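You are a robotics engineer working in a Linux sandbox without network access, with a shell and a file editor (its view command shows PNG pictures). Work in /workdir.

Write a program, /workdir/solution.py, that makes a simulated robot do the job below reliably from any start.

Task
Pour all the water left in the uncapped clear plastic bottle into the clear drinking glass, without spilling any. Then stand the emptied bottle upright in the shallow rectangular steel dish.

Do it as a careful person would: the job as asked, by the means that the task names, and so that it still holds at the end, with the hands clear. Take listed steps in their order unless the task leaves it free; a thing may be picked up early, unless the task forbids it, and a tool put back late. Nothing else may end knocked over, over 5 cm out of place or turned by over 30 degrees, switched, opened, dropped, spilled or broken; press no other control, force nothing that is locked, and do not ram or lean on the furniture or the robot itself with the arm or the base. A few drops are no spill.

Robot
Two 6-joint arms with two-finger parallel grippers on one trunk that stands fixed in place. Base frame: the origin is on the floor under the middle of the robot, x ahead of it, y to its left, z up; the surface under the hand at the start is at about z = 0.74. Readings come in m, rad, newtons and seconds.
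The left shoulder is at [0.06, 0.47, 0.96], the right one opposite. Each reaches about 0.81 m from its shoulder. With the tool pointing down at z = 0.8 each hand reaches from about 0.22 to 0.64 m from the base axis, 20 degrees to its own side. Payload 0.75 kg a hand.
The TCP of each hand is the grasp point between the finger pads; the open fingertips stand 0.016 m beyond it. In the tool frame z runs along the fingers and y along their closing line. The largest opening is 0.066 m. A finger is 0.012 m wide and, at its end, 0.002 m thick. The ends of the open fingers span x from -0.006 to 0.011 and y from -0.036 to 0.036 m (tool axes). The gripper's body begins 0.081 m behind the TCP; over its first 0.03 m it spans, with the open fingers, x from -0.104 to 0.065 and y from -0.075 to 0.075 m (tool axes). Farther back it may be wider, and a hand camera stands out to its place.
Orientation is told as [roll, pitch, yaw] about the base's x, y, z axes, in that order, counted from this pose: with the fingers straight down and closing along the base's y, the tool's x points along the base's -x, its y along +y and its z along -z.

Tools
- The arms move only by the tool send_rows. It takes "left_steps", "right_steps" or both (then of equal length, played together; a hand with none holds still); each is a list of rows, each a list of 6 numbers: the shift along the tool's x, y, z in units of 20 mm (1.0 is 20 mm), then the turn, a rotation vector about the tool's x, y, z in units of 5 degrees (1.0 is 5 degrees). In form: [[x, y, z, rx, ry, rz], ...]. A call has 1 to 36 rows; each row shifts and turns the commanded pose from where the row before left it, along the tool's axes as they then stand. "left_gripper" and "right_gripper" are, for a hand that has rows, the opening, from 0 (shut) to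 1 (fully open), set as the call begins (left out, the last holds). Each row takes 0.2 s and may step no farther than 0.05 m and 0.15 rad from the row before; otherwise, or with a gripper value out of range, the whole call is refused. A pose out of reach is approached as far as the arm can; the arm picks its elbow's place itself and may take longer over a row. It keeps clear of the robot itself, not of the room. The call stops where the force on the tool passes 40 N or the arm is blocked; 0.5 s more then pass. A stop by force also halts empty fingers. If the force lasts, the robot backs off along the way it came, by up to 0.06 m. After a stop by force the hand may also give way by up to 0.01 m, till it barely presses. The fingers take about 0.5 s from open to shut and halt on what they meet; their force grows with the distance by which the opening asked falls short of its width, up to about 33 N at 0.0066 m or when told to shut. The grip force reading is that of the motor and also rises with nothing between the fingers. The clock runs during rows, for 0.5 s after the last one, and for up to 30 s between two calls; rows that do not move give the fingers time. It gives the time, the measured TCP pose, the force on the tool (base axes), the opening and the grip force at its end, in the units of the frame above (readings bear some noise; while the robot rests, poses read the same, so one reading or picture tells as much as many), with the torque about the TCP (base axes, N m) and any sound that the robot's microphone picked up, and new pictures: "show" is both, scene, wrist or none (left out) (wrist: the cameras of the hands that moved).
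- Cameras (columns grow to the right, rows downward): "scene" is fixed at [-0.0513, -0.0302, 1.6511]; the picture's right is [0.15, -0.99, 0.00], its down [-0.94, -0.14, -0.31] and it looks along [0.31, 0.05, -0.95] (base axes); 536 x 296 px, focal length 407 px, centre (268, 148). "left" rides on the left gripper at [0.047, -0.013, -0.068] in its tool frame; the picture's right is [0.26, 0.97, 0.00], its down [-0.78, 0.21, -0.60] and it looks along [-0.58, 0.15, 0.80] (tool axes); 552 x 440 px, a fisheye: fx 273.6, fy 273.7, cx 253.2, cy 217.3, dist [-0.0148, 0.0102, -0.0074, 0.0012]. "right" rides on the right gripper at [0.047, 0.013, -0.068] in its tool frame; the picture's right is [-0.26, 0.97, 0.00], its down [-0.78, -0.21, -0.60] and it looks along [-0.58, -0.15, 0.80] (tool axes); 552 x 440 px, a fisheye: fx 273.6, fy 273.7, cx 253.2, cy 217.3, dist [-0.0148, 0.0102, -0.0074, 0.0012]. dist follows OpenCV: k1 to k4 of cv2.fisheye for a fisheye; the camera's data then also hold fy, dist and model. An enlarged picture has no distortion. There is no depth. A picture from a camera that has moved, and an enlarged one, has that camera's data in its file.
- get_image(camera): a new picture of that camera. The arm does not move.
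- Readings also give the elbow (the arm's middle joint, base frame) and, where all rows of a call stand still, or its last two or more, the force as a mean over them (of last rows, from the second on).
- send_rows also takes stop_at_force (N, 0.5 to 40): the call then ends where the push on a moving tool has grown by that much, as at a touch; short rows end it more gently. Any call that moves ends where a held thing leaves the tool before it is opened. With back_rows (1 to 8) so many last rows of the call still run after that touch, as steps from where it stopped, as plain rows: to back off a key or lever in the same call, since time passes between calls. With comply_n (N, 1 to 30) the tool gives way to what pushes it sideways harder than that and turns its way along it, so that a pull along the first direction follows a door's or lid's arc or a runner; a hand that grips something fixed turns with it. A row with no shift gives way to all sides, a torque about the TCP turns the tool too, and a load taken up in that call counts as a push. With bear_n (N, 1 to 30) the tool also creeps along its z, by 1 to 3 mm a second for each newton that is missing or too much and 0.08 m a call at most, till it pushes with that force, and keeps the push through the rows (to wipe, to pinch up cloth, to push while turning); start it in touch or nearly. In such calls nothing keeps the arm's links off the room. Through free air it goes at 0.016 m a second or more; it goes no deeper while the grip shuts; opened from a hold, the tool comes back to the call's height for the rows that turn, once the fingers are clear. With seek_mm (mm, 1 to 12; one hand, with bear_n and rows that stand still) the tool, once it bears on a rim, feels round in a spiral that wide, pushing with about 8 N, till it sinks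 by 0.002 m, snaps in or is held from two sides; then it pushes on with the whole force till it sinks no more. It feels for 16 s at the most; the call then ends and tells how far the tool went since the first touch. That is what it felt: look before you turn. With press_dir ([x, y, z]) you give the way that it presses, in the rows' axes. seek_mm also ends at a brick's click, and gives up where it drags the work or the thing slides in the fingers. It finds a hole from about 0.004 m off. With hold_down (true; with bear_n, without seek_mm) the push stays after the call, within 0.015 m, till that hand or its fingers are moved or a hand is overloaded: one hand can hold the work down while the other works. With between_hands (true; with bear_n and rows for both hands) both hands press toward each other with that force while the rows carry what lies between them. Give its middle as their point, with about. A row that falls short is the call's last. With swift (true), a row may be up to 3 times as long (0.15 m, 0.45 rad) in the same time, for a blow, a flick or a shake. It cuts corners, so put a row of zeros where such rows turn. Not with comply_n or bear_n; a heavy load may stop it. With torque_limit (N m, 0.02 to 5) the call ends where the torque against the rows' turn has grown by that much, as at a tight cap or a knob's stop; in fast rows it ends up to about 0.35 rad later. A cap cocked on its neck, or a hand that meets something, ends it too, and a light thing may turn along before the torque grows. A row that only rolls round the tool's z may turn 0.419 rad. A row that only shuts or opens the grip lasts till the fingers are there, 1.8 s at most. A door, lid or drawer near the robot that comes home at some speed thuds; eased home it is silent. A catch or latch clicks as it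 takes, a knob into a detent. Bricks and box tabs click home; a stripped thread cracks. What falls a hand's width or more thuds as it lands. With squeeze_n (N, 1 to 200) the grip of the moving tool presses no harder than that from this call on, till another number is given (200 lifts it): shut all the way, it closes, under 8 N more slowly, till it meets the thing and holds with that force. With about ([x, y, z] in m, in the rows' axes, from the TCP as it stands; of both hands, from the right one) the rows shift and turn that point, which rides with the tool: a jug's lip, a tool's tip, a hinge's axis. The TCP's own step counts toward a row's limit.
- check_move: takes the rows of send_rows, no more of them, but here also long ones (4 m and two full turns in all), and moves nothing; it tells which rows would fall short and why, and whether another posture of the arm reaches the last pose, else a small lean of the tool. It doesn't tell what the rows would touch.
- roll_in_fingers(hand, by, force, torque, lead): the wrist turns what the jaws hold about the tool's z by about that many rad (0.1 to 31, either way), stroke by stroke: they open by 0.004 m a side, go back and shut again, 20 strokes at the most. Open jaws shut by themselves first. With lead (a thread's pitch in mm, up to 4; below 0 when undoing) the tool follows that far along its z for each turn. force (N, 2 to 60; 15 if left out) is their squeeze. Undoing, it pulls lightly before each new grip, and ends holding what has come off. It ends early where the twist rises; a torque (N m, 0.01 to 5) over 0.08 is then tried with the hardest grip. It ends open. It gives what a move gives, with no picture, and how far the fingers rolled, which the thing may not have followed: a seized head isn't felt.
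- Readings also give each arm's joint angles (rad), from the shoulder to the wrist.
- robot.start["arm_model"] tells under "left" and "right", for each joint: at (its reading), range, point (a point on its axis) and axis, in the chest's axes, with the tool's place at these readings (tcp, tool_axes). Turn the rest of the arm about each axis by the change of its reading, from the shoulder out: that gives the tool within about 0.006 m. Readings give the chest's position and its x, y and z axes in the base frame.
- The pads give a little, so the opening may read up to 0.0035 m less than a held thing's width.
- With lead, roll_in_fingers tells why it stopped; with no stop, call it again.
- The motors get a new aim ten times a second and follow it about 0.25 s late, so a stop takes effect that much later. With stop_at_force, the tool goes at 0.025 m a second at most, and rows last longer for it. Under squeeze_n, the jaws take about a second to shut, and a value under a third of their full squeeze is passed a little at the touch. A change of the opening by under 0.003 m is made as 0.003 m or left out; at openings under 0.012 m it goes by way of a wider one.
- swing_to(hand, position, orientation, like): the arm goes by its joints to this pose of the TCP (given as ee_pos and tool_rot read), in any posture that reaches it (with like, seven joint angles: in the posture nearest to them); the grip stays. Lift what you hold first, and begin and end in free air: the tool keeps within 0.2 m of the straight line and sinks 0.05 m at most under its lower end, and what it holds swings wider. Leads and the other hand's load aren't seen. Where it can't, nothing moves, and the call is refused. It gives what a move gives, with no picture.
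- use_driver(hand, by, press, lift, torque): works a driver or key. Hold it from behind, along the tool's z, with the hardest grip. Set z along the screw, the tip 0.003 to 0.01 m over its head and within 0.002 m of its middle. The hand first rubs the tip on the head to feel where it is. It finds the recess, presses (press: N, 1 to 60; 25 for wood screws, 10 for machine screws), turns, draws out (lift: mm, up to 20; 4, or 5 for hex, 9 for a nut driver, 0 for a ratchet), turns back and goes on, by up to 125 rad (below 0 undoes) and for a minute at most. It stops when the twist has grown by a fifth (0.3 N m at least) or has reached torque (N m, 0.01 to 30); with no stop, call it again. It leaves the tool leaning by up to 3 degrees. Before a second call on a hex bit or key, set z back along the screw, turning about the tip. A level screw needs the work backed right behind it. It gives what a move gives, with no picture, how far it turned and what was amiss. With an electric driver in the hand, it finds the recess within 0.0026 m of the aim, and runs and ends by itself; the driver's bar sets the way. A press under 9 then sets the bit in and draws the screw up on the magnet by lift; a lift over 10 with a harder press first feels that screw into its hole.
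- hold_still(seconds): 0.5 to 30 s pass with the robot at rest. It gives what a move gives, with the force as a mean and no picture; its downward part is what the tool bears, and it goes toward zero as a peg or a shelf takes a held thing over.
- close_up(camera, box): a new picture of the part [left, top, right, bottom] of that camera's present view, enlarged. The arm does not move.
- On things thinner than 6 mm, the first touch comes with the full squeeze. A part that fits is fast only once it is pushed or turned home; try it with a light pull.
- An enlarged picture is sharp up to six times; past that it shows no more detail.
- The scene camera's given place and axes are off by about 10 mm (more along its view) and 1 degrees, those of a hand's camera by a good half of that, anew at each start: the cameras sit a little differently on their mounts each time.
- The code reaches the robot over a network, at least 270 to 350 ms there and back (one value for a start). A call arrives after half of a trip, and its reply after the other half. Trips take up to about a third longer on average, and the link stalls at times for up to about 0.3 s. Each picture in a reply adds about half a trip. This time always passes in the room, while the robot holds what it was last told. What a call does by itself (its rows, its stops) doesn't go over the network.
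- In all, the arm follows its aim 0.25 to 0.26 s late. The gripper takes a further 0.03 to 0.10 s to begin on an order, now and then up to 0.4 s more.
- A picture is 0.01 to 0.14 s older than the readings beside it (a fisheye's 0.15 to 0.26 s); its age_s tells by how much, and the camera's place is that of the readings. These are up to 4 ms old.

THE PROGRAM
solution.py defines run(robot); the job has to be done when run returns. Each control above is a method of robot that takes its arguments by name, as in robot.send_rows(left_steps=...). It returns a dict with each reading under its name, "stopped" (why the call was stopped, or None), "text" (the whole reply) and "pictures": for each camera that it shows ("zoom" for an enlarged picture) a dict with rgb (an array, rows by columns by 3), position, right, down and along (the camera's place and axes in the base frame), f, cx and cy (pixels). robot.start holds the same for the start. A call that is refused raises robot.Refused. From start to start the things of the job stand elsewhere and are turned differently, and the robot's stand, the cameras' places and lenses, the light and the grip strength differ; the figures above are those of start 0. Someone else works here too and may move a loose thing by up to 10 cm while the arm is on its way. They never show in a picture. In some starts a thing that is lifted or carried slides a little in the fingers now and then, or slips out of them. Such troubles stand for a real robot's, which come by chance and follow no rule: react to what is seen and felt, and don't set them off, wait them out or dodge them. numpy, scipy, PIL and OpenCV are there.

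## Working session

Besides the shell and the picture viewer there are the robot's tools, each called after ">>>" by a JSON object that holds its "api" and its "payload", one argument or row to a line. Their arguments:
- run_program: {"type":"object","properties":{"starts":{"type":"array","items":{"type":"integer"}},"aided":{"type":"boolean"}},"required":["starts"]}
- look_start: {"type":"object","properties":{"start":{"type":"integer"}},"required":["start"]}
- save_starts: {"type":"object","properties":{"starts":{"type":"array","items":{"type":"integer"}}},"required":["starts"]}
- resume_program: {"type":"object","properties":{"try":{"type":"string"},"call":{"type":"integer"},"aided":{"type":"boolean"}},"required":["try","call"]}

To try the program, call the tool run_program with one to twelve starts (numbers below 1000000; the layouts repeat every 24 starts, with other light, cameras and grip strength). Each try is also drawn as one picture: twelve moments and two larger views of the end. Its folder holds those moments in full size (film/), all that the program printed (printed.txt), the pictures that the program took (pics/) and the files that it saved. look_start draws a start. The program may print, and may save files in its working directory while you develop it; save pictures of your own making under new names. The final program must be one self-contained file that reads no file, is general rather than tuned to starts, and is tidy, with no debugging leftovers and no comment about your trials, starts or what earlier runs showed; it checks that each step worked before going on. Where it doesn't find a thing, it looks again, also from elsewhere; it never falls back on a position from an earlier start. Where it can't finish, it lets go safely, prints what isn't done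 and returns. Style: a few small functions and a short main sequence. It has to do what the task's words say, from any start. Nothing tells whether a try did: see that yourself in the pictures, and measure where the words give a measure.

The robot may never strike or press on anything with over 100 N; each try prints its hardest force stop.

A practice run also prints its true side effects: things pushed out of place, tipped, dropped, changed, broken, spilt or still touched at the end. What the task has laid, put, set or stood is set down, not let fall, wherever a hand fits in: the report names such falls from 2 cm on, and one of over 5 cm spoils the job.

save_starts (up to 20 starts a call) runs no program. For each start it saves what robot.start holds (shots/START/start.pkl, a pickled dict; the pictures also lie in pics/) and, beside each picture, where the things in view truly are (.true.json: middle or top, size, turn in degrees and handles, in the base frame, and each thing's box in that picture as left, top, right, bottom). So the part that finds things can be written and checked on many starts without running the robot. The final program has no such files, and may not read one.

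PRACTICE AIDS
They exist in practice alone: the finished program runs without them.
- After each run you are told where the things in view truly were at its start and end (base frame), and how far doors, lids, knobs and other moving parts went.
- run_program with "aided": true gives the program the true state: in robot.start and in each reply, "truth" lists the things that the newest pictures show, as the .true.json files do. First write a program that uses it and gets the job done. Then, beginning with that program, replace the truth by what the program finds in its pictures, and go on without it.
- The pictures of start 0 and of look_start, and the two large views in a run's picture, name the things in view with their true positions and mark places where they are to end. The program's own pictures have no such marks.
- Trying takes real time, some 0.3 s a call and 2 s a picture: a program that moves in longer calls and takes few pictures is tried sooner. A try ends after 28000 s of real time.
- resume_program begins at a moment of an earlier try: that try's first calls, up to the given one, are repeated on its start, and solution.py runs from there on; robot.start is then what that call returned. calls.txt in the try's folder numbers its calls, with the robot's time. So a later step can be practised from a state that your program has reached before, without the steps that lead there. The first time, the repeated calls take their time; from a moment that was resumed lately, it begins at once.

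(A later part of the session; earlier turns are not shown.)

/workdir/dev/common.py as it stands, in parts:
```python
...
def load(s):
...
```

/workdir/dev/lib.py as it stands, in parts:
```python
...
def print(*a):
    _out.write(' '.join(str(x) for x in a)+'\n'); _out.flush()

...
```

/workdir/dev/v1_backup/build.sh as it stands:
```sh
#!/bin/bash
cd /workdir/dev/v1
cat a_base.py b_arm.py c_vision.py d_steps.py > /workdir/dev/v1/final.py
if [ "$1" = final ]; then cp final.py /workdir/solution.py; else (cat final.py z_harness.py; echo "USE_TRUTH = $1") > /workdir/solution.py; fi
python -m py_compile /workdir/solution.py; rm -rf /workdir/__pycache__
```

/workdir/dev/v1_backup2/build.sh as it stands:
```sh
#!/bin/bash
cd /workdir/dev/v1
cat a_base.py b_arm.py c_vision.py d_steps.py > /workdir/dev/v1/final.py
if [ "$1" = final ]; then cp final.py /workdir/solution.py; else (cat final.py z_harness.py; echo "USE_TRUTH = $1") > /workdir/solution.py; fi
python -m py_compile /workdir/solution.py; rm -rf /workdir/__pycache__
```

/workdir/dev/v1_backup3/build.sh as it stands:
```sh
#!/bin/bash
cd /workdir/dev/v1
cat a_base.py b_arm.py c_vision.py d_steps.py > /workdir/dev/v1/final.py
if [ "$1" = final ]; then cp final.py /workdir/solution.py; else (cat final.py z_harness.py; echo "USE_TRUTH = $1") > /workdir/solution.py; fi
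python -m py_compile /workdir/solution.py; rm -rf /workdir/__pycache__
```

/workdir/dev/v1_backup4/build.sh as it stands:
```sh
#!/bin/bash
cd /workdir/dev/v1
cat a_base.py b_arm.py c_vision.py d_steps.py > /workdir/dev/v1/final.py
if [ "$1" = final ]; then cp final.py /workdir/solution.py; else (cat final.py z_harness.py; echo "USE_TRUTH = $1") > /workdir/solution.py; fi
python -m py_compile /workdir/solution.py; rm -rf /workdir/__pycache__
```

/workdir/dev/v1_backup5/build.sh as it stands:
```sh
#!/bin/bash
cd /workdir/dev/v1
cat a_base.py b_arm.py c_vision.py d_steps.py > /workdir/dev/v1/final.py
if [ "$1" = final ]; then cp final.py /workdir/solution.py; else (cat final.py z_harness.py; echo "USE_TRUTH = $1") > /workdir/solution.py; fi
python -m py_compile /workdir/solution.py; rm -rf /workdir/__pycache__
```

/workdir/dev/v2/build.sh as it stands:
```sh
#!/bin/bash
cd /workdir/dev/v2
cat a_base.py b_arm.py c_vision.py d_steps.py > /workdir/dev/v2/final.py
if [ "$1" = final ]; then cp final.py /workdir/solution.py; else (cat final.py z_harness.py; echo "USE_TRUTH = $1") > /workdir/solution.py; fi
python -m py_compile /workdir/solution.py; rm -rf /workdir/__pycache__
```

>>> {"api": "run_program", "payload": {
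  "starts": [2000,2001,2002,2003,2004,2005,2006,2007]
}}

```text
start 2000: the program ran to its end; ended at 208 s after 117 calls; force stops 0; side effects: none; picture: runs/030_start2000/film.png
truly, at the start (base frame, m): water bottle middle [0.251, -0.052, 0.846], turned 120.0 degrees; tumbler middle [0.376, 0.183, 0.786], turned 127.0 degrees; steel parts dish top [0.423, -0.14, 0.742], turned -79.0 degrees; steel parts dish middle [0.423, -0.14, 0.75], turned -79.0 degrees; throttle stick middle [0.568, 0.147, 0.806], turned to -26.0 degrees (shut -26.0, open 26.0); kitchen scale tare button middle [0.479, 0.285, 0.759], slid to -0.0 (shut 0.0, open 0.002); elevator stick middle [0.582, 0.053, 0.81], turned to 0.0 degrees (shut 0.0, open 26.0); radio transmitter middle [0.584, 0.1, 0.768], turned -90.0 degrees; rudder gimbal middle [0.582, 0.147, 0.777], turned to 0.0 degrees (shut 0.0, open 26.0); cell checker middle [0.53, -0.11, 0.749], turned -90.0 degrees; aileron gimbal middle [0.582, 0.053, 0.777], turned to 0.0 degrees (shut 0.0, open 26.0); three-cell battery pack middle [0.528, -0.345, 0.754], turned -76.0 degrees; checker lead middle [0.599, -0.15, 0.743]; lid middle [0.35, 0.45, 0.746], turned -90.0 degrees; kitchen scale middle [0.565, 0.34, 0.749], turned -90.0 degrees; checker plug middle [0.629, -0.206, 0.745], turned 175.0 degrees
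truly, at the end (base frame, m): water bottle middle [0.42, -0.144, 0.849], turned 179.0 degrees; tumbler middle [0.376, 0.183, 0.786], turned 127.0 degrees; steel parts dish top [0.423, -0.14, 0.742], turned -79.0 degrees; steel parts dish middle [0.423, -0.14, 0.75], turned -79.0 degrees; checker step key middle [0.512, -0.138, 0.759], slid to -0.0 (shut 0.0, open 0.002); cell checker middle [0.53, -0.11, 0.749], turned -90.0 degrees; elevator stick middle [0.582, 0.053, 0.81], turned to 0.0 degrees (shut 0.0, open 26.0); aileron gimbal middle [0.582, 0.053, 0.777], turned to 0.0 degrees (shut 0.0, open 26.0); three-cell battery pack middle [0.528, -0.345, 0.754], turned -76.0 degrees; checker lead middle [0.599, -0.15, 0.743]; throttle stick middle [0.568, 0.147, 0.806], turned to -26.0 degrees (shut -26.0, open 26.0); radio transmitter middle [0.584, 0.1, 0.768], turned -90.0 degrees; four-cell battery pack middle [0.6, -0.33, 0.754], turned -99.0 degrees; checker plug middle [0.629, -0.206, 0.745], turned 175.0 degrees; rudder gimbal middle [0.582, 0.147, 0.777], turned to 0.0 degrees (shut 0.0, open 26.0); servo horn middle [0.707, 0.022, 0.781], turned to 22.0 degrees (shut -70.0, open 70.0)
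truly, parts that move: throttle stick turns from -26 (shut) to 26 (open) degrees: -26 at the start, -26 to -26 on the way, -26 at the end; kitchen scale tare button slides from 0 (shut) to 2 (open) mm: -0 at the start, -0 to -0 on the way, -0 at the end; elevator stick turns from 0 (shut) to 26 (open) degrees: 0 at the start, 0 to 0 on the way, 0 at the end; rudder gimbal turns from 0 (shut) to 26 (open) degrees: 0 at the start, 0 to 0 on the way, 0 at the end; aileron gimbal turns from 0 (shut) to 26 (open) degrees: 0 at the start, 0 to 0 on the way, 0 at the end; steel box latch turns from 0 (shut) to 110 (open) degrees: -0 at the start, -0 to -0 on the way, -0 at the end; transmitter power switch slides from 0 (shut) to 10 (open) mm: 0 at the start, 0 to 0 on the way, 0 at the end; servo horn turns from -70 (shut) to 70 (open) degrees: 22 at the start, 22 to 22 on the way, 22 at the end

start 2001: the program ran to its end; ended at 201 s after 114 calls; force stops 0; side effects: none; picture: runs/030_start2001/film.png
truly, at the start (base frame, m): water bottle middle [0.274, 0.013, 0.846], turned 156.0 degrees; tumbler middle [0.405, 0.105, 0.786], turned 129.0 degrees; steel parts dish top [0.285, -0.162, 0.742], turned -104.0 degrees; steel parts dish middle [0.285, -0.162, 0.75], turned -104.0 degrees; cell checker middle [0.58, -0.16, 0.749], turned -90.0 degrees; elevator stick middle [0.632, 0.003, 0.81], turned to 0.0 degrees (shut 0.0, open 26.0); kitchen scale tare button middle [0.529, 0.235, 0.759], slid to -0.0 (shut 0.0, open 0.002); aileron gimbal middle [0.632, 0.003, 0.777], turned to 0.0 degrees (shut 0.0, open 26.0); checker lead middle [0.649, -0.2, 0.743]; three-cell battery pack middle [0.578, -0.396, 0.754], turned -76.0 degrees
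truly, at the end (base frame, m): water bottle middle [0.284, -0.165, 0.849], turned 149.0 degrees; tumbler middle [0.405, 0.105, 0.786], turned 129.0 degrees; steel parts dish top [0.285, -0.162, 0.742], turned -104.0 degrees; steel parts dish middle [0.285, -0.162, 0.75], turned -104.0 degrees; checker step key middle [0.562, -0.188, 0.759], slid to -0.0 (shut 0.0, open 0.002)
truly, parts that move: elevator stick turns from 0 (shut) to 26 (open) degrees: 0 at the start, 0 to 0 on the way, 0 at the end; kitchen scale tare button slides from 0 (shut) to 2 (open) mm: -0 at the start, -0 to -0 on the way, -0 at the end; aileron gimbal turns from 0 (shut) to 26 (open) degrees: 0 at the start, 0 to 0 on the way, 0 at the end; rudder gimbal turns from 0 (shut) to 26 (open) degrees: 0 at the start, 0 to 0 on the way, 0 at the end; checker step key slides from 0 (shut) to 2 (open) mm: -0 at the start, -0 to -0 on the way, -0 at the end; steel box latch turns from 0 (shut) to 110 (open) degrees: -0 at the start, -0 to -0 on the way, -0 at the end; steel box lid turns from 0 (shut) to 100 (open) degrees: -0 at the start, -0 to -0 on the way, -0 at the end; throttle stick turns from -26 (shut) to 26 (open) degrees: -26 at the start, -26 to -26 on the way, -26 at the end

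start 2002: the program ran to its end; ended at 205 s after 114 calls; force stops 0; side effects: none; picture: runs/030_start2002/film.png
truly, at the start (base frame, m): water bottle middle [0.504, 0.051, 0.846], turned -114.0 degrees; tumbler middle [0.339, 0.272, 0.786], turned 17.0 degrees; steel parts dish top [0.342, -0.166, 0.742], turned 13.0 degrees; steel parts dish middle [0.342, -0.166, 0.75], turned 13.0 degrees; kitchen scale tare button middle [0.579, 0.285, 0.759], slid to -0.0 (shut 0.0, open 0.002); lid middle [0.45, 0.45, 0.746], turned -90.0 degrees; throttle stick middle [0.668, 0.147, 0.806], turned to -26.0 degrees (shut -26.0, open 26.0); cell checker middle [0.63, -0.11, 0.749], turned -90.0 degrees; rudder gimbal middle [0.682, 0.147, 0.777], turned to 0.0 degrees (shut 0.0, open 26.0); radio transmitter middle [0.684, 0.1, 0.768], turned -90.0 degrees; elevator stick middle [0.682, 0.053, 0.81], turned to 0.0 degrees (shut 0.0, open 26.0); kitchen scale middle [0.665, 0.34, 0.749], turned -90.0 degrees; aileron gimbal middle [0.682, 0.053, 0.777], turned to 0.0 degrees (shut 0.0, open 26.0)
truly, at the end (base frame, m): water bottle middle [0.343, -0.167, 0.849], turned -139.0 degrees; tumbler middle [0.339, 0.272, 0.786], turned 17.0 degrees; steel parts dish top [0.342, -0.166, 0.742], turned 13.0 degrees; steel parts dish middle [0.342, -0.166, 0.75], turned 13.0 degrees; cell checker middle [0.63, -0.11, 0.749], turned -90.0 degrees
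truly, parts that move: kitchen scale tare button slides from 0 (shut) to 2 (open) mm: -0 at the start, -0 to -0 on the way, -0 at the end; throttle stick turns from -26 (shut) to 26 (open) degrees: -26 at the start, -26 to -26 on the way, -26 at the end; rudder gimbal turns from 0 (shut) to 26 (open) degrees: 0 at the start, 0 to 0 on the way, 0 at the end; elevator stick turns from 0 (shut) to 26 (open) degrees: 0 at the start, 0 to 0 on the way, 0 at the end; aileron gimbal turns from 0 (shut) to 26 (open) degrees: 0 at the start, 0 to 0 on the way, 0 at the end; steel box latch turns from 0 (shut) to 110 (open) degrees: -0 at the start, -0 to -0 on the way, -0 at the end; transmitter power switch slides from 0 (shut) to 10 (open) mm: 0 at the start, 0 to 0 on the way, 0 at the end; motor hold switch turns from -18 (shut) to 18 (open) degrees: 18 at the start, 18 to 18 on the way, 18 at the end

start 2003: the program ran to its end; ended at 261 s after 149 calls; force stops 0; side effects: none; picture: runs/030_start2003/film.png
truly, at the start (base frame, m): water bottle middle [0.344, 0.044, 0.846], turned -101.0 degrees; tumbler middle [0.407, 0.161, 0.786], turned -96.0 degrees; steel parts dish top [0.425, -0.112, 0.742], turned 130.0 degrees; steel parts dish middle [0.425, -0.112, 0.75], turned 130.0 degrees; kitchen scale tare button middle [0.579, 0.285, 0.759], slid to -0.0 (shut 0.0, open 0.002); throttle stick middle [0.668, 0.147, 0.806], turned to -26.0 degrees (shut -26.0, open 26.0); lid middle [0.45, 0.45, 0.746], turned -90.0 degrees; cell checker middle [0.63, -0.11, 0.749], turned -90.0 degrees; radio transmitter middle [0.684, 0.1, 0.768], turned -90.0 degrees; rudder gimbal middle [0.682, 0.147, 0.777], turned to 0.0 degrees (shut 0.0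, open 26.0); elevator stick middle [0.682, 0.053, 0.81], turned to 0.0 degrees (shut 0.0, open 26.0); aileron gimbal middle [0.682, 0.053, 0.777], turned to 0.0 degrees (shut 0.0, open 26.0); kitchen scale middle [0.665, 0.34, 0.749], turned -90.0 degrees
truly, at the end (base frame, m): water bottle middle [0.422, -0.11, 0.849], turned -119.0 degrees; tumbler middle [0.407, 0.161, 0.786], turned -96.0 degrees; steel parts dish top [0.425, -0.112, 0.742], turned 130.0 degrees; steel parts dish middle [0.425, -0.112, 0.75], turned 130.0 degrees; checker step key middle [0.612, -0.138, 0.759], slid to -0.0 (shut 0.0, open 0.002); cell checker middle [0.63, -0.11, 0.749], turned -90.0 degrees; three-cell battery pack middle [0.628, -0.345, 0.754], turned -76.0 degrees; aileron gimbal middle [0.682, 0.053, 0.777], turned to 0.0 degrees (shut 0.0, open 26.0); throttle stick middle [0.668, 0.147, 0.806], turned to -26.0 degrees (shut -26.0, open 26.0); radio transmitter middle [0.684, 0.1, 0.768], turned -90.0 degrees
truly, parts that move: kitchen scale tare button slides from 0 (shut) to 2 (open) mm: -0 at the start, -0 to -0 on the way, -0 at the end; throttle stick turns from -26 (shut) to 26 (open) degrees: -26 at the start, -26 to -26 on the way, -26 at the end; rudder gimbal turns from 0 (shut) to 26 (open) degrees: 0 at the start, 0 to 0 on the way, 0 at the end; elevator stick turns from 0 (shut) to 26 (open) degrees: 0 at the start, 0 to 0 on the way, 0 at the end; aileron gimbal turns from 0 (shut) to 26 (open) degrees: 0 at the start, 0 to 0 on the way, 0 at the end; checker step key slides from 0 (shut) to 2 (open) mm: -0 at the start, -0 to -0 on the way, -0 at the end; steel box latch turns from 0 (shut) to 110 (open) degrees: -0 at the start, -0 to -0 on the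 way, -0 at the end; steel box lid turns from 0 (shut) to 100 (open) degrees: -0 at the start, -0 to -0 on the way, -0 at the end

start 2004: the program ran to its end; ended at 268 s after 159 calls; force stops 0; side effects: none; picture: runs/030_start2004/film.png
truly, at the start (base frame, m): water bottle middle [0.402, 0.102, 0.846], turned 32.0 degrees; tumbler middle [0.276, 0.354, 0.786], turned 81.0 degrees; steel parts dish top [0.312, -0.212, 0.742], turned 64.0 degrees; steel parts dish middle [0.312, -0.212, 0.75], turned 64.0 degrees; checker step key middle [0.512, -0.138, 0.759], slid to -0.0 (shut 0.0, open 0.002); elevator stick middle [0.582, 0.053, 0.81], turned to 0.0 degrees (shut 0.0, open 26.0); cell checker middle [0.53, -0.11, 0.749], turned -90.0 degrees; aileron gimbal middle [0.582, 0.053, 0.777], turned to 0.0 degrees (shut 0.0, open 26.0); throttle stick middle [0.568, 0.147, 0.806], turned to -26.0 degrees (shut -26.0, open 26.0); radio transmitter middle [0.584, 0.1, 0.768], turned -90.0 degrees; kitchen scale tare button middle [0.479, 0.285, 0.759], slid to -0.0 (shut 0.0, open 0.002); lid middle [0.35, 0.45, 0.746], turned -90.0 degrees; rudder gimbal middle [0.582, 0.147, 0.777], turned to 0.0 degrees (shut 0.0, open 26.0); checker lead middle [0.599, -0.15, 0.743]
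truly, at the end (base frame, m): water bottle middle [0.318, -0.214, 0.849], turned 52.0 degrees; tumbler middle [0.276, 0.354, 0.786], turned 81.0 degrees; steel parts dish top [0.312, -0.212, 0.742], turned 64.0 degrees; steel parts dish middle [0.312, -0.212, 0.75], turned 64.0 degrees; three-cell battery pack middle [0.528, -0.345, 0.754], turned -76.0 degrees; checker step key middle [0.512, -0.138, 0.759], slid to -0.0 (shut 0.0, open 0.002); transmitter power switch middle [0.542, 0.105, 0.79], slid to 0.0 (shut 0.0, open 0.01); elevator stick middle [0.582, 0.053, 0.81], turned to 0.0 degrees (shut 0.0, open 26.0); cell checker middle [0.53, -0.11, 0.749], turned -90.0 degrees; throttle stick middle [0.568, 0.147, 0.806], turned to -26.0 degrees (shut -26.0, open 26.0); four-cell battery pack middle [0.6, -0.33, 0.754], turned -99.0 degrees; aileron gimbal middle [0.582, 0.053, 0.777], turned to 0.0 degrees (shut 0.0, open 26.0); radio transmitter middle [0.584, 0.1, 0.768], turned -90.0 degrees
truly, parts that move: checker step key slides from 0 (shut) to 2 (open) mm: -0 at the start, -0 to -0 on the way, -0 at the end; elevator stick turns from 0 (shut) to 26 (open) degrees: 0 at the start, 0 to 0 on the way, 0 at the end; aileron gimbal turns from 0 (shut) to 26 (open) degrees: 0 at the start, 0 to 0 on the way, 0 at the end; throttle stick turns from -26 (shut) to 26 (open) degrees: -26 at the start, -26 to -26 on the way, -26 at the end; kitchen scale tare button slides from 0 (shut) to 2 (open) mm: -0 at the start, -0 to -0 on the way, -0 at the end; rudder gimbal turns from 0 (shut) to 26 (open) degrees: 0 at the start, 0 to 0 on the way, 0 at the end; steel box latch turns from 0 (shut) to 110 (open) degrees: -0 at the start, -0 to -0 on the way, -0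 at the end; left case latch turns from 0 (shut) to 146 (open) degrees: 146 at the start, 146 to 146 on the way, 146 at the end

start 2005: the program ran to its end; ended at 334 s after 194 calls; force stops 0; side effects: none; picture: runs/030_start2005/film.png
truly, at the start (base frame, m): water bottle middle [0.405, 0.047, 0.846], turned 19.0 degrees; tumbler middle [0.265, 0.296, 0.786], turned -165.0 degrees; steel parts dish top [0.366, -0.239, 0.742], turned 12.0 degrees; steel parts dish middle [0.366, -0.239, 0.75], turned 12.0 degrees; checker step key middle [0.512, -0.138, 0.759], slid to -0.0 (shut 0.0, open 0.002); cell checker middle [0.53, -0.11, 0.749], turned -90.0 degrees; kitchen scale tare button middle [0.479, 0.285, 0.759], slid to -0.0 (shut 0.0, open 0.002); elevator stick middle [0.582, 0.053, 0.81], turned to 0.0 degrees (shut 0.0, open 26.0); radio transmitter middle [0.584, 0.1, 0.768], turned -90.0 degrees; rudder gimbal middle [0.582, 0.147, 0.777], turned to 0.0 degrees (shut 0.0, open 26.0); aileron gimbal middle [0.582, 0.053, 0.777], turned to 0.0 degrees (shut 0.0, open 26.0); checker lead middle [0.599, -0.15, 0.743]; three-cell battery pack middle [0.528, -0.345, 0.754], turned -76.0 degrees; lid middle [0.35, 0.45, 0.746], turned -90.0 degrees; checker plug middle [0.629, -0.206, 0.745], turned 175.0 degrees; kitchen scale middle [0.565, 0.34, 0.749], turned -90.0 degrees
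truly, at the end (base frame, m): water bottle middle [0.37, -0.242, 0.849], turned 3.0 degrees; tumbler middle [0.265, 0.296, 0.786], turned -165.0 degrees; steel parts dish top [0.367, -0.239, 0.742], turned 12.0 degrees; steel parts dish middle [0.367, -0.239, 0.75], turned 12.0 degrees; three-cell battery pack middle [0.528, -0.345, 0.754], turned -76.0 degrees; elevator stick middle [0.582, 0.053, 0.81], turned to 0.0 degrees (shut 0.0, open 26.0); checker step key middle [0.512, -0.138, 0.759], slid to -0.0 (shut 0.0, open 0.002); four-cell battery pack middle [0.6, -0.33, 0.754], turned -99.0 degrees; throttle stick middle [0.568, 0.147, 0.806], turned to -26.0 degrees (shut -26.0, open 26.0); aileron gimbal middle [0.582, 0.053, 0.777], turned to 0.0 degrees (shut 0.0, open 26.0); cell checker middle [0.53, -0.11, 0.749], turned -90.0 degrees; motor hold switch middle [0.628, 0.034, 0.804], turned to 18.0 degrees (shut -18.0, open 18.0); radio transmitter middle [0.584, 0.1, 0.768], turned -90.0 degrees; rudder gimbal middle [0.582, 0.147, 0.777], turned to 0.0 degrees (shut 0.0, open 26.0); checker lead middle [0.599, -0.15, 0.743]; checker plug middle [0.629, -0.206, 0.745], turned 175.0 degrees
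truly, parts that move: checker step key slides from 0 (shut) to 2 (open) mm: -0 at the start, -0 to -0 on the way, -0 at the end; kitchen scale tare button slides from 0 (shut) to 2 (open) mm: -0 at the start, -0 to -0 on the way, -0 at the end; elevator stick turns from 0 (shut) to 26 (open) degrees: 0 at the start, 0 to 0 on the way, 0 at the end; rudder gimbal turns from 0 (shut) to 26 (open) degrees: 0 at the start, 0 to 0 on the way, 0 at the end; aileron gimbal turns from 0 (shut) to 26 (open) degrees: 0 at the start, 0 to 0 on the way, 0 at the end; throttle stick turns from -26 (shut) to 26 (open) degrees: -26 at the start, -26 to -26 on the way, -26 at the end; transmitter power switch slides from 0 (shut) to 10 (open) mm: 0 at the start, 0 to 0 on the way, 0 at the end; steel box latch turns from 0 (shut) to 110 (open) degrees: -0 at the start, -0 to -0 on the way, -0 at the end

start 2006: the program ran to its end; ended at 121 s after 63 calls; force stops 0; side effects: water bottle is still touched; picture: runs/030_start2006/film.png
truly, at the start (base frame, m): water bottle middle [0.304, 0.041, 0.846], turned -2.0 degrees; tumbler middle [0.228, 0.185, 0.786], turned 173.0 degrees; steel parts dish top [0.345, -0.14, 0.742], turned -113.0 degrees; steel parts dish middle [0.345, -0.14, 0.75], turned -113.0 degrees; kitchen scale tare button middle [0.479, 0.285, 0.759], slid to -0.0 (shut 0.0, open 0.002); cell checker middle [0.53, -0.11, 0.749], turned -90.0 degrees; rudder gimbal middle [0.582, 0.147, 0.777], turned to 0.0 degrees (shut 0.0, open 26.0); lid middle [0.35, 0.45, 0.746], turned -90.0 degrees; radio transmitter middle [0.584, 0.1, 0.768], turned -90.0 degrees
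truly, at the end (base frame, m): water bottle middle [0.286, 0.01, 0.847], turned 0.0 degrees; tumbler middle [0.228, 0.185, 0.786], turned 173.0 degrees; steel parts dish top [0.345, -0.14, 0.742], turned -113.0 degrees; steel parts dish middle [0.345, -0.14, 0.75], turned -113.0 degrees; transmitter power switch middle [0.542, 0.105, 0.79], slid to 0.0 (shut 0.0, open 0.01); cell checker middle [0.53, -0.11, 0.749], turned -90.0 degrees; radio transmitter middle [0.584, 0.1, 0.768], turned -90.0 degrees; aileron gimbal middle [0.582, 0.053, 0.777], turned to 0.0 degrees (shut 0.0, open 26.0); throttle stick middle [0.568, 0.147, 0.806], turned to -26.0 degrees (shut -26.0, open 26.0); rudder gimbal middle [0.582, 0.147, 0.777], turned to 0.0 degrees (shut 0.0, open 26.0); kitchen scale tare button middle [0.479, 0.285, 0.759], slid to -0.0 (shut 0.0, open 0.002); checker lead middle [0.599, -0.15, 0.743]; checker plug middle [0.629, -0.206, 0.745], turned 175.0 degrees; kitchen scale middle [0.565, 0.34, 0.749], turned -90.0 degrees; lid middle [0.35, 0.45, 0.746], turned -90.0 degrees
truly, parts that move: kitchen scale tare button slides from 0 (shut) to 2 (open) mm: -0 at the start, -0 to -0 on the way, -0 at the end; rudder gimbal turns from 0 (shut) to 26 (open) degrees: 0 at the start, 0 to 0 on the way, 0 at the end; steel box latch turns from 0 (shut) to 110 (open) degrees: -0 at the start, -0 to -0 on the way, -0 at the end; throttle stick turns from -26 (shut) to 26 (open) degrees: -26 at the start, -26 to -26 on the way, -26 at the end; aileron gimbal turns from 0 (shut) to 26 (open) degrees: 0 at the start, 0 to 0 on the way, 0 at the end; transmitter power switch slides from 0 (shut) to 10 (open) mm: 0 at the start, 0 to 0 on the way, 0 at the end; elevator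 stick turns from 0 (shut) to 26 (open) degrees: 0 at the start, 0 to 0 on the way, 0 at the end; tester knob turns from -120 (shut) to 120 (open) degrees: 0 at the start, 0 to 0 on the way, 0 at the end
Not done: pouring the water into the glass and standing the bottle in the dish, because the right arm did not get where it was sent.

start 2007: the program ran to its end; ended at 198 s after 116 calls; force stops 0; side effects: none; picture: runs/030_start2007/film.png
truly, at the start (base frame, m): water bottle middle [0.367, -0.015, 0.846], turned -33.0 degrees; tumbler middle [0.325, 0.175, 0.786], turned 9.0 degrees; steel parts dish top [0.318, -0.184, 0.742], turned -160.0 degrees; steel parts dish middle [0.318, -0.184, 0.75], turned -160.0 degrees; checker step key middle [0.512, -0.138, 0.759], slid to -0.0 (shut 0.0, open 0.002); throttle stick middle [0.568, 0.147, 0.806], turned to -26.0 degrees (shut -26.0, open 26.0); cell checker middle [0.53, -0.11, 0.749], turned -90.0 degrees; kitchen scale tare button middle [0.479, 0.285, 0.759], slid to -0.0 (shut 0.0, open 0.002); elevator stick middle [0.582, 0.053, 0.81], turned to 0.0 degrees (shut 0.0, open 26.0); radio transmitter middle [0.584, 0.1, 0.768], turned -90.0 degrees; rudder gimbal middle [0.582, 0.147, 0.777], turned to 0.0 degrees (shut 0.0, open 26.0); aileron gimbal middle [0.582, 0.053, 0.777], turned to 0.0 degrees (shut 0.0, open 26.0); checker lead middle [0.599, -0.15, 0.743]; three-cell battery pack middle [0.528, -0.345, 0.754], turned -76.0 degrees; checker plug middle [0.629, -0.206, 0.745], turned 175.0 degrees; kitchen scale middle [0.565, 0.34, 0.749], turned -90.0 degrees
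truly, at the end (base frame, m): water bottle middle [0.319, -0.184, 0.849], turned -36.0 degrees; tumbler middle [0.325, 0.175, 0.786], turned 9.0 degrees; steel parts dish top [0.318, -0.184, 0.742], turned -160.0 degrees; steel parts dish middle [0.318, -0.184, 0.75], turned -160.0 degrees; cell checker middle [0.53, -0.11, 0.749], turned -90.0 degrees; three-cell battery pack middle [0.528, -0.345, 0.754], turned -76.0 degrees; elevator stick middle [0.582, 0.053, 0.81], turned to 0.0 degrees (shut 0.0, open 26.0)
truly, parts that move: checker step key slides from 0 (shut) to 2 (open) mm: -0 at the start, -0 to -0 on the way, -0 at the end; throttle stick turns from -26 (shut) to 26 (open) degrees: -26 at the start, -26 to -26 on the way, -26 at the end; kitchen scale tare button slides from 0 (shut) to 2 (open) mm: -0 at the start, -0 to -0 on the way, -0 at the end; elevator stick turns from 0 (shut) to 26 (open) degrees: 0 at the start, 0 to 0 on the way, 0 at the end; rudder gimbal turns from 0 (shut) to 26 (open) degrees: 0 at the start, 0 to 0 on the way, 0 at the end; aileron gimbal turns from 0 (shut) to 26 (open) degrees: 0 at the start, 0 to 0 on the way, 0 at the end; steel box latch turns from 0 (shut) to 110 (open) degrees: -0 at the start, -0 to -0 on the way, -0 at the end; left case latch turns from 0 (shut) to 146 (open) degrees: 146 at the start, 146 to 146 on the way, 146 at the end
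```

View /workdir/runs/030_start2006/film.png

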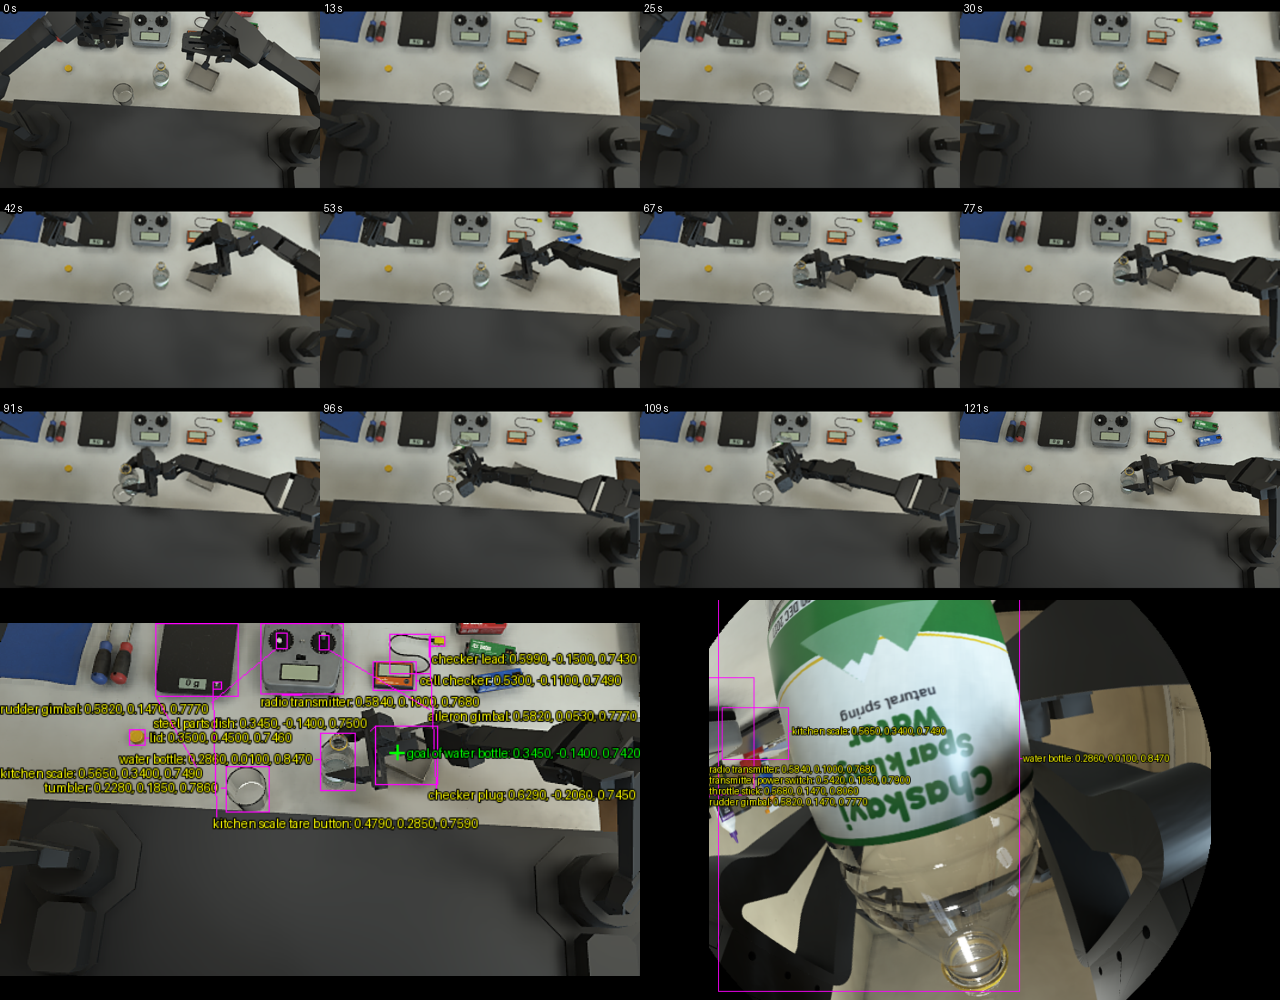

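```bash
cd /workdir/runs/030_start2006; ls . film pics | head -60 | tr '\n' ' '; tail -32 calls.txt | cut -c1-200
```

```text
.: calls.txt film film.png pics printed.txt solution.py  film: 00_0s.png 01_13s.png 02_25s.png 03_30s.png 04_42s.png 05_53s.png 06_67s.png 07_77s.png 08_91s.png 09_96s.png 10_109s.png 11_121s.png  pics: 000_left.json 000_left.png 000_right.json 000_right.png 000_scene.json 000_scene.png 005_zoom.json 005_zoom.png 006_zoom.json 006_zoom.png 007_zoom.json 007_zoom.png 008_zoom.json 008_zoom.png 009_zoom.json 009_zoom.png 011_zoom.json 011_zoom.png 013_zoom.json 013_zoom.png 014_zoom.json 014_zoom.png 016_zoom.json 016_zoom.png 017_zoom.json 017_zoom.png 018_zoom.json 018_zoom.png 021_zoom.json 021_zoom.png 022_zoom.json 022_zoom.png 026_zoom.json 026_zoom.png 027_zoom.json 027_zoom.png 029_zoom.json 32 53.0 s send_rows
33 53.4 s close_up
34 55.2 s close_up
35 57.4 s send_rows
36 57.8 s close_up
37 60.4 s send_rows
38 62.2 s send_rows
39 63.9 s send_rows
40 66.9 s send_rows
41 68.8 s send_rows
42 71.2 s send_rows
43 72.5 s send_rows
44 72.9 s close_up
45 74.7 s close_up
46 77.5 s swing_to
47 84.6 s send_rows
48 87.4 s swing_to
49 87.7 s close_up
50 89.2 s close_up
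51 90.9 s send_rows
52 95.6 s send_rows
53 96.0 s close_up
54 96.5 s close_up
55 98.4 s close_up
56 100.1 s send_rows
57 101.4 s send_rows
58 105.3 s send_rows
59 106.6 s send_rows
60 109.4 s swing_to
61 117.5 s send_rows
62 119.3 s send_rows
63 120.6 s send_rows
```

```bash
cd /workdir/dev/v2; ./build.sh False
```

```text
(no output)
```

>>> {"api": "run_program", "payload": {
  "starts": [2006],
  "aided": true
}}

```text
start 2006: the program ran to its end; ended at 116 s after 65 calls; force stops 0; side effects: water bottle tipped; water bottle is still touched; picture: runs/031_start2006/film.png
truly, at the start (base frame, m): water bottle middle [0.304, 0.041, 0.846], turned -2.0 degrees; tumbler middle [0.228, 0.185, 0.786], turned 173.0 degrees; steel parts dish top [0.345, -0.14, 0.742], turned -113.0 degrees; steel parts dish middle [0.345, -0.14, 0.75], turned -113.0 degrees; kitchen scale tare button middle [0.479, 0.285, 0.759], slid to -0.0 (shut 0.0, open 0.002); cell checker middle [0.53, -0.11, 0.749], turned -90.0 degrees; rudder gimbal middle [0.582, 0.147, 0.777], turned to 0.0 degrees (shut 0.0, open 26.0); lid middle [0.35, 0.45, 0.746], turned -90.0 degrees; radio transmitter middle [0.584, 0.1, 0.768], turned -90.0 degrees
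truly, at the end (base frame, m): water bottle middle [0.308, 0.094, 0.987], turned 14.0 degrees; tumbler middle [0.228, 0.185, 0.786], turned 173.0 degrees; steel parts dish top [0.345, -0.14, 0.742], turned -113.0 degrees; kitchen scale tare button middle [0.479, 0.285, 0.759], slid to -0.0 (shut 0.0, open 0.002); radio transmitter middle [0.584, 0.1, 0.768], turned -90.0 degrees; steel parts dish middle [0.345, -0.14, 0.75], turned -113.0 degrees; rudder gimbal middle [0.582, 0.147, 0.777], turned to 0.0 degrees (shut 0.0, open 26.0); aileron gimbal middle [0.582, 0.053, 0.777], turned to 0.0 degrees (shut 0.0, open 26.0); cell checker middle [0.53, -0.11, 0.749], turned -90.0 degrees; lid middle [0.35, 0.45, 0.746], turned -90.0 degrees; kitchen scale middle [0.565, 0.34, 0.749], turned -90.0 degrees; steel box latch middle [0.695, 0.23, 0.817], turned to -0.0 degrees (shut 0.0, open 110.0)
truly, parts that move: kitchen scale tare button slides from 0 (shut) to 2 (open) mm: -0 at the start, -0 to -0 on the way, -0 at the end; rudder gimbal turns from 0 (shut) to 26 (open) degrees: 0 at the start, 0 to 0 on the way, 0 at the end; steel box latch turns from 0 (shut) to 110 (open) degrees: -0 at the start, -0 to -0 on the way, -0 at the end; throttle stick turns from -26 (shut) to 26 (open) degrees: -26 at the start, -26 to -26 on the way, -26 at the end; aileron gimbal turns from 0 (shut) to 26 (open) degrees: 0 at the start, 0 to 0 on the way, 0 at the end; transmitter power switch slides from 0 (shut) to 10 (open) mm: 0 at the start, 0 to 0 on the way, 0 at the end; elevator stick turns from 0 (shut) to 26 (open) degrees: 0 at the start, 0 to 0 on the way, 0 at the end; tester knob turns from -120 (shut) to 120 (open) degrees: 0 at the start, 0 to 0 on the way, 0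 at the end
Not done: pouring the water into the glass and standing the bottle in the dish, because the right arm did not get where it was sent.
```

```bash
cd /workdir/runs/031_start2006; grep spot out.txt | head -9 | cut -c1-150; sed -n '/lift/,$p' out.txt | cut -c1-180 | head -50; python - <<'E'
import pickle,numpy as np
np.set_printoptions(precision=3,suppress=True,linewidth=200)
for c in pickle.load(open('calls.pkl','rb'))[-9:]: print(c['where'],c['err'].round(),c['q'],c['lag'][0],c['lag'][1])
E
```

```text
   spot 0 survey left bottle None None off None [0.31 0.19 0.17 0.16 0.35] 1.9s
   spot 1 survey left glass [0.246 0.164 0.839] [-0.017  0.032  0.999] off [ 0.018 -0.021  0.007] [0.72 0.32 0.36 0.39 0.66] 1.4s
   spot 2 survey left dish None None off None [0.31 0.2  0.19 0.31 0.27 0.28] 2.2s
   spot 3 survey left bottle [0.316 0.021 0.87 ] [0.    0.061 0.998] off [ 0.012 -0.02   0.015] [0.52 0.35 0.29 0.21 0.63] 1.9s
   spot 4 survey left dish None None off None [0.38 0.31 0.27 0.27 0.34 0.22] 2.2s
   spot 5 survey left dish [ 0.348 -0.177  0.751] [0.041 0.046 0.998] off [ 0.003 -0.037  0.009] [0.72 0.43 0.35 0.37 0.66] 2.0s
   spot 6 pour/pick_up/find left bottle [0.304 0.02  0.867] [0.021 0.058 0.998] off [ 0.    -0.022  0.012] [0.55 0.56 0.31 0.32 0.67] 1.9s
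   spot 7 pour/pick_up left glass [0.223 0.156 0.835] [0.003 0.039 0.999] off [-0.005 -0.029  0.003] [0.83 0.83 0.83 0.51 0.76] 1.4s
   spot 9 pour/pick_up/close_in right bottle [0.351 0.031 0.856] [-0.015 -0.022  1.   ] off [ 0.047 -0.01   0.001] [0.71 0.71 0.7  0.7  0.71] 2.3s
  73.6 r pour/pick_up/lift                      [0.342 0.043 0.881] w 0.0554  [0.309, 0.04, 0.876] 3 0.768 
  74.9 r pour/pick_up/lift                      [0.344 0.044 0.89 ] w 0.0554  [0.31, 0.041, 0.886] 2 0.778 
   spot 12 pour/pick_up/lift left bottle [0.312 0.017 0.903] [0.059 0.05  0.997] off [ 0.001 -0.024  0.008] [0.57 0.57 0.22 0.55 0.56] 1.6s
  79.8 l pour/bring_over/carry/park/swing       [0.537 0.422 1.203] w 0.0661  [0.311, 0.04, 0.887] 2 0.779 
  86.9 r pour/bring_over/carry                  [0.257 0.147 1.011] w 0.0549  [0.224, 0.137, 0.998] 0 0.892 
         err [ 1. -0. -4.] lag [-0.047 -0.008]
  89.7 l pour/bring_over/find/watch/swing       [0.305 0.379 1.182] w 0.0661  [0.224, 0.138, 0.999] 0 0.892 
   spot 13 pour/bring_over/find left glass [0.226 0.155 0.831] [0.019 0.062 0.998] off [-0.002 -0.03  -0.001] [0.77 0.33 0.77 0.77 0.72] 1.4s
  93.3 r pour/tip_out/tip                       [0.261 0.146 1.013] w 0.0549  [0.228, 0.136, 1.001] 0 0.894 
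  98.0 r pour/tip_out/tip                       [0.34  0.125 0.959] w 0.0549  [0.313, 0.119, 0.952] 67 0.876 
   still 14 pour/tip_out glass 0.72 
   spot 15 pour/tip_out/measure left bottle [0.307 0.096 0.957] [-0.913  0.14   0.384] off [ 0.002 -0.024  0.004] [0.56 0.35 0.53 0.34 0.57] 1.7s
 103.5 r pour/tip_out/tip                       [0.351 0.14  0.96 ] w 0.0549  [0.324, 0.135, 0.955] 67 0.879 ["right hand out of reach, approached as far as the arm can: row 3 (row
 104.8 r pour/tip_out/tip                       [0.352 0.14  0.959] w 0.0549  [0.325, 0.135, 0.954] 66 0.877 
 106.0 r pour/tip_out/tip                       [0.352 0.14  0.96 ] w 0.0549  [0.325, 0.136, 0.954] 66 0.877 ["right hand out of reach, approached as far as the arm can: row 1 (row
 107.3 r pour/tip_out/tip                       [0.352 0.14  0.96 ] w 0.0549  [0.325, 0.136, 0.955] 66 0.878 
 110.1 l give_up/put_back/carry/park/swing      [0.538 0.424 1.204] w 0.0661  [0.325, 0.136, 0.955] 66 0.878 
 113.6 r give_up/put_back/carry                 [0.325 0.107 0.997] w 0.0549  [0.307, 0.094, 0.986] 65 0.907 ["right hand out of reach, approached as far as the arm can: row 5 (row
 114.7 r give_up/put_back/carry                 [0.326 0.106 0.998] w 0.0549  [0.308, 0.094, 0.986] 65 0.907 ['right hand out of reach, approached as far as the arm can: row 1 (row
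 116.0 r give_up/put_back/carry                 [0.326 0.106 0.998] w 0.0549  [0.308, 0.094, 0.986] 65 0.907 
pour/pick_up/close_in [ 1. -1. -1.] [ 0.621  0.237  2.196 -1.548 -0.812  0.84 ] [-0.005 -0.028  0.    -0.002 -0.01  -0.006] [ 0.004 -0.001  0.003  0.009  0.     0.007]
pour/pick_up/close_in [-2. -1. -4.] [ 0.684  0.41   1.911 -1.618 -0.778  1.026] [-0.005 -0.034 -0.02  -0.007 -0.01  -0.006] [-0.    -0.006  0.003  0.009  0.002  0.011]
pour/pick_up/close_in [2. 0. 3.] [ 0.723  0.503  1.881 -1.286 -0.888  0.745] [-0.005 -0.034 -0.016 -0.007 -0.004  0.006] [ 0.003 -0.005  0.003  0.     0.002  0.011]
pour/pick_up/close_in [-1.  0.  0.] [ 0.829  0.593  1.71  -1.279 -0.792  0.843] [-0.005 -0.034 -0.017 -0.007 -0.004  0.006] [ 0.002 -0.005  0.003 -0.001  0.004  0.011]
pour/pick_up/clasp [-2.  1. -0.] [ 0.833  0.733  1.698 -1.175 -0.833  0.686] [-0.005 -0.034 -0.015 -0.007 -0.008 -0.008] [-0.001 -0.004  0.003  0.012  0.004  0.011]
pour/pick_up/lift [ 0. -1. -0.] [ 0.831  0.641  1.709 -1.243 -0.808  0.798] [-0.005 -0.047 -0.015  0.001 -0.008 -0.008] [ 0.    -0.004 -0.002  0.01   0.001 -0.001]
pour/bring_over/carry [ 1. -0. -4.] [ 1.11   0.524  1.422 -1.637 -0.517  1.429] [-0.005 -0.047 -0.018  0.001 -0.008 -0.008] [ 0.001 -0.008 -0.002  0.01  -0.001  0.006]
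pour/tip_out/tip [ 1. -0. -2.] [ 1.1    0.525  1.41  -1.649 -0.527  1.445] [-0.001 -0.047 -0.014  0.002 -0.    -0.008] [ 0.001 -0.014 -0.002  0.01  -0.001  0.001]
pour/tip_out/tip [-0. -1.  2.] [ 1.141  0.564  1.489 -2.468  0.058  1.192] [-0.001 -0.047 -0.014  0.002 -0.    -0.008] [ 0.001 -0.014 -0.002  0.01  -0.001  0.001]
```

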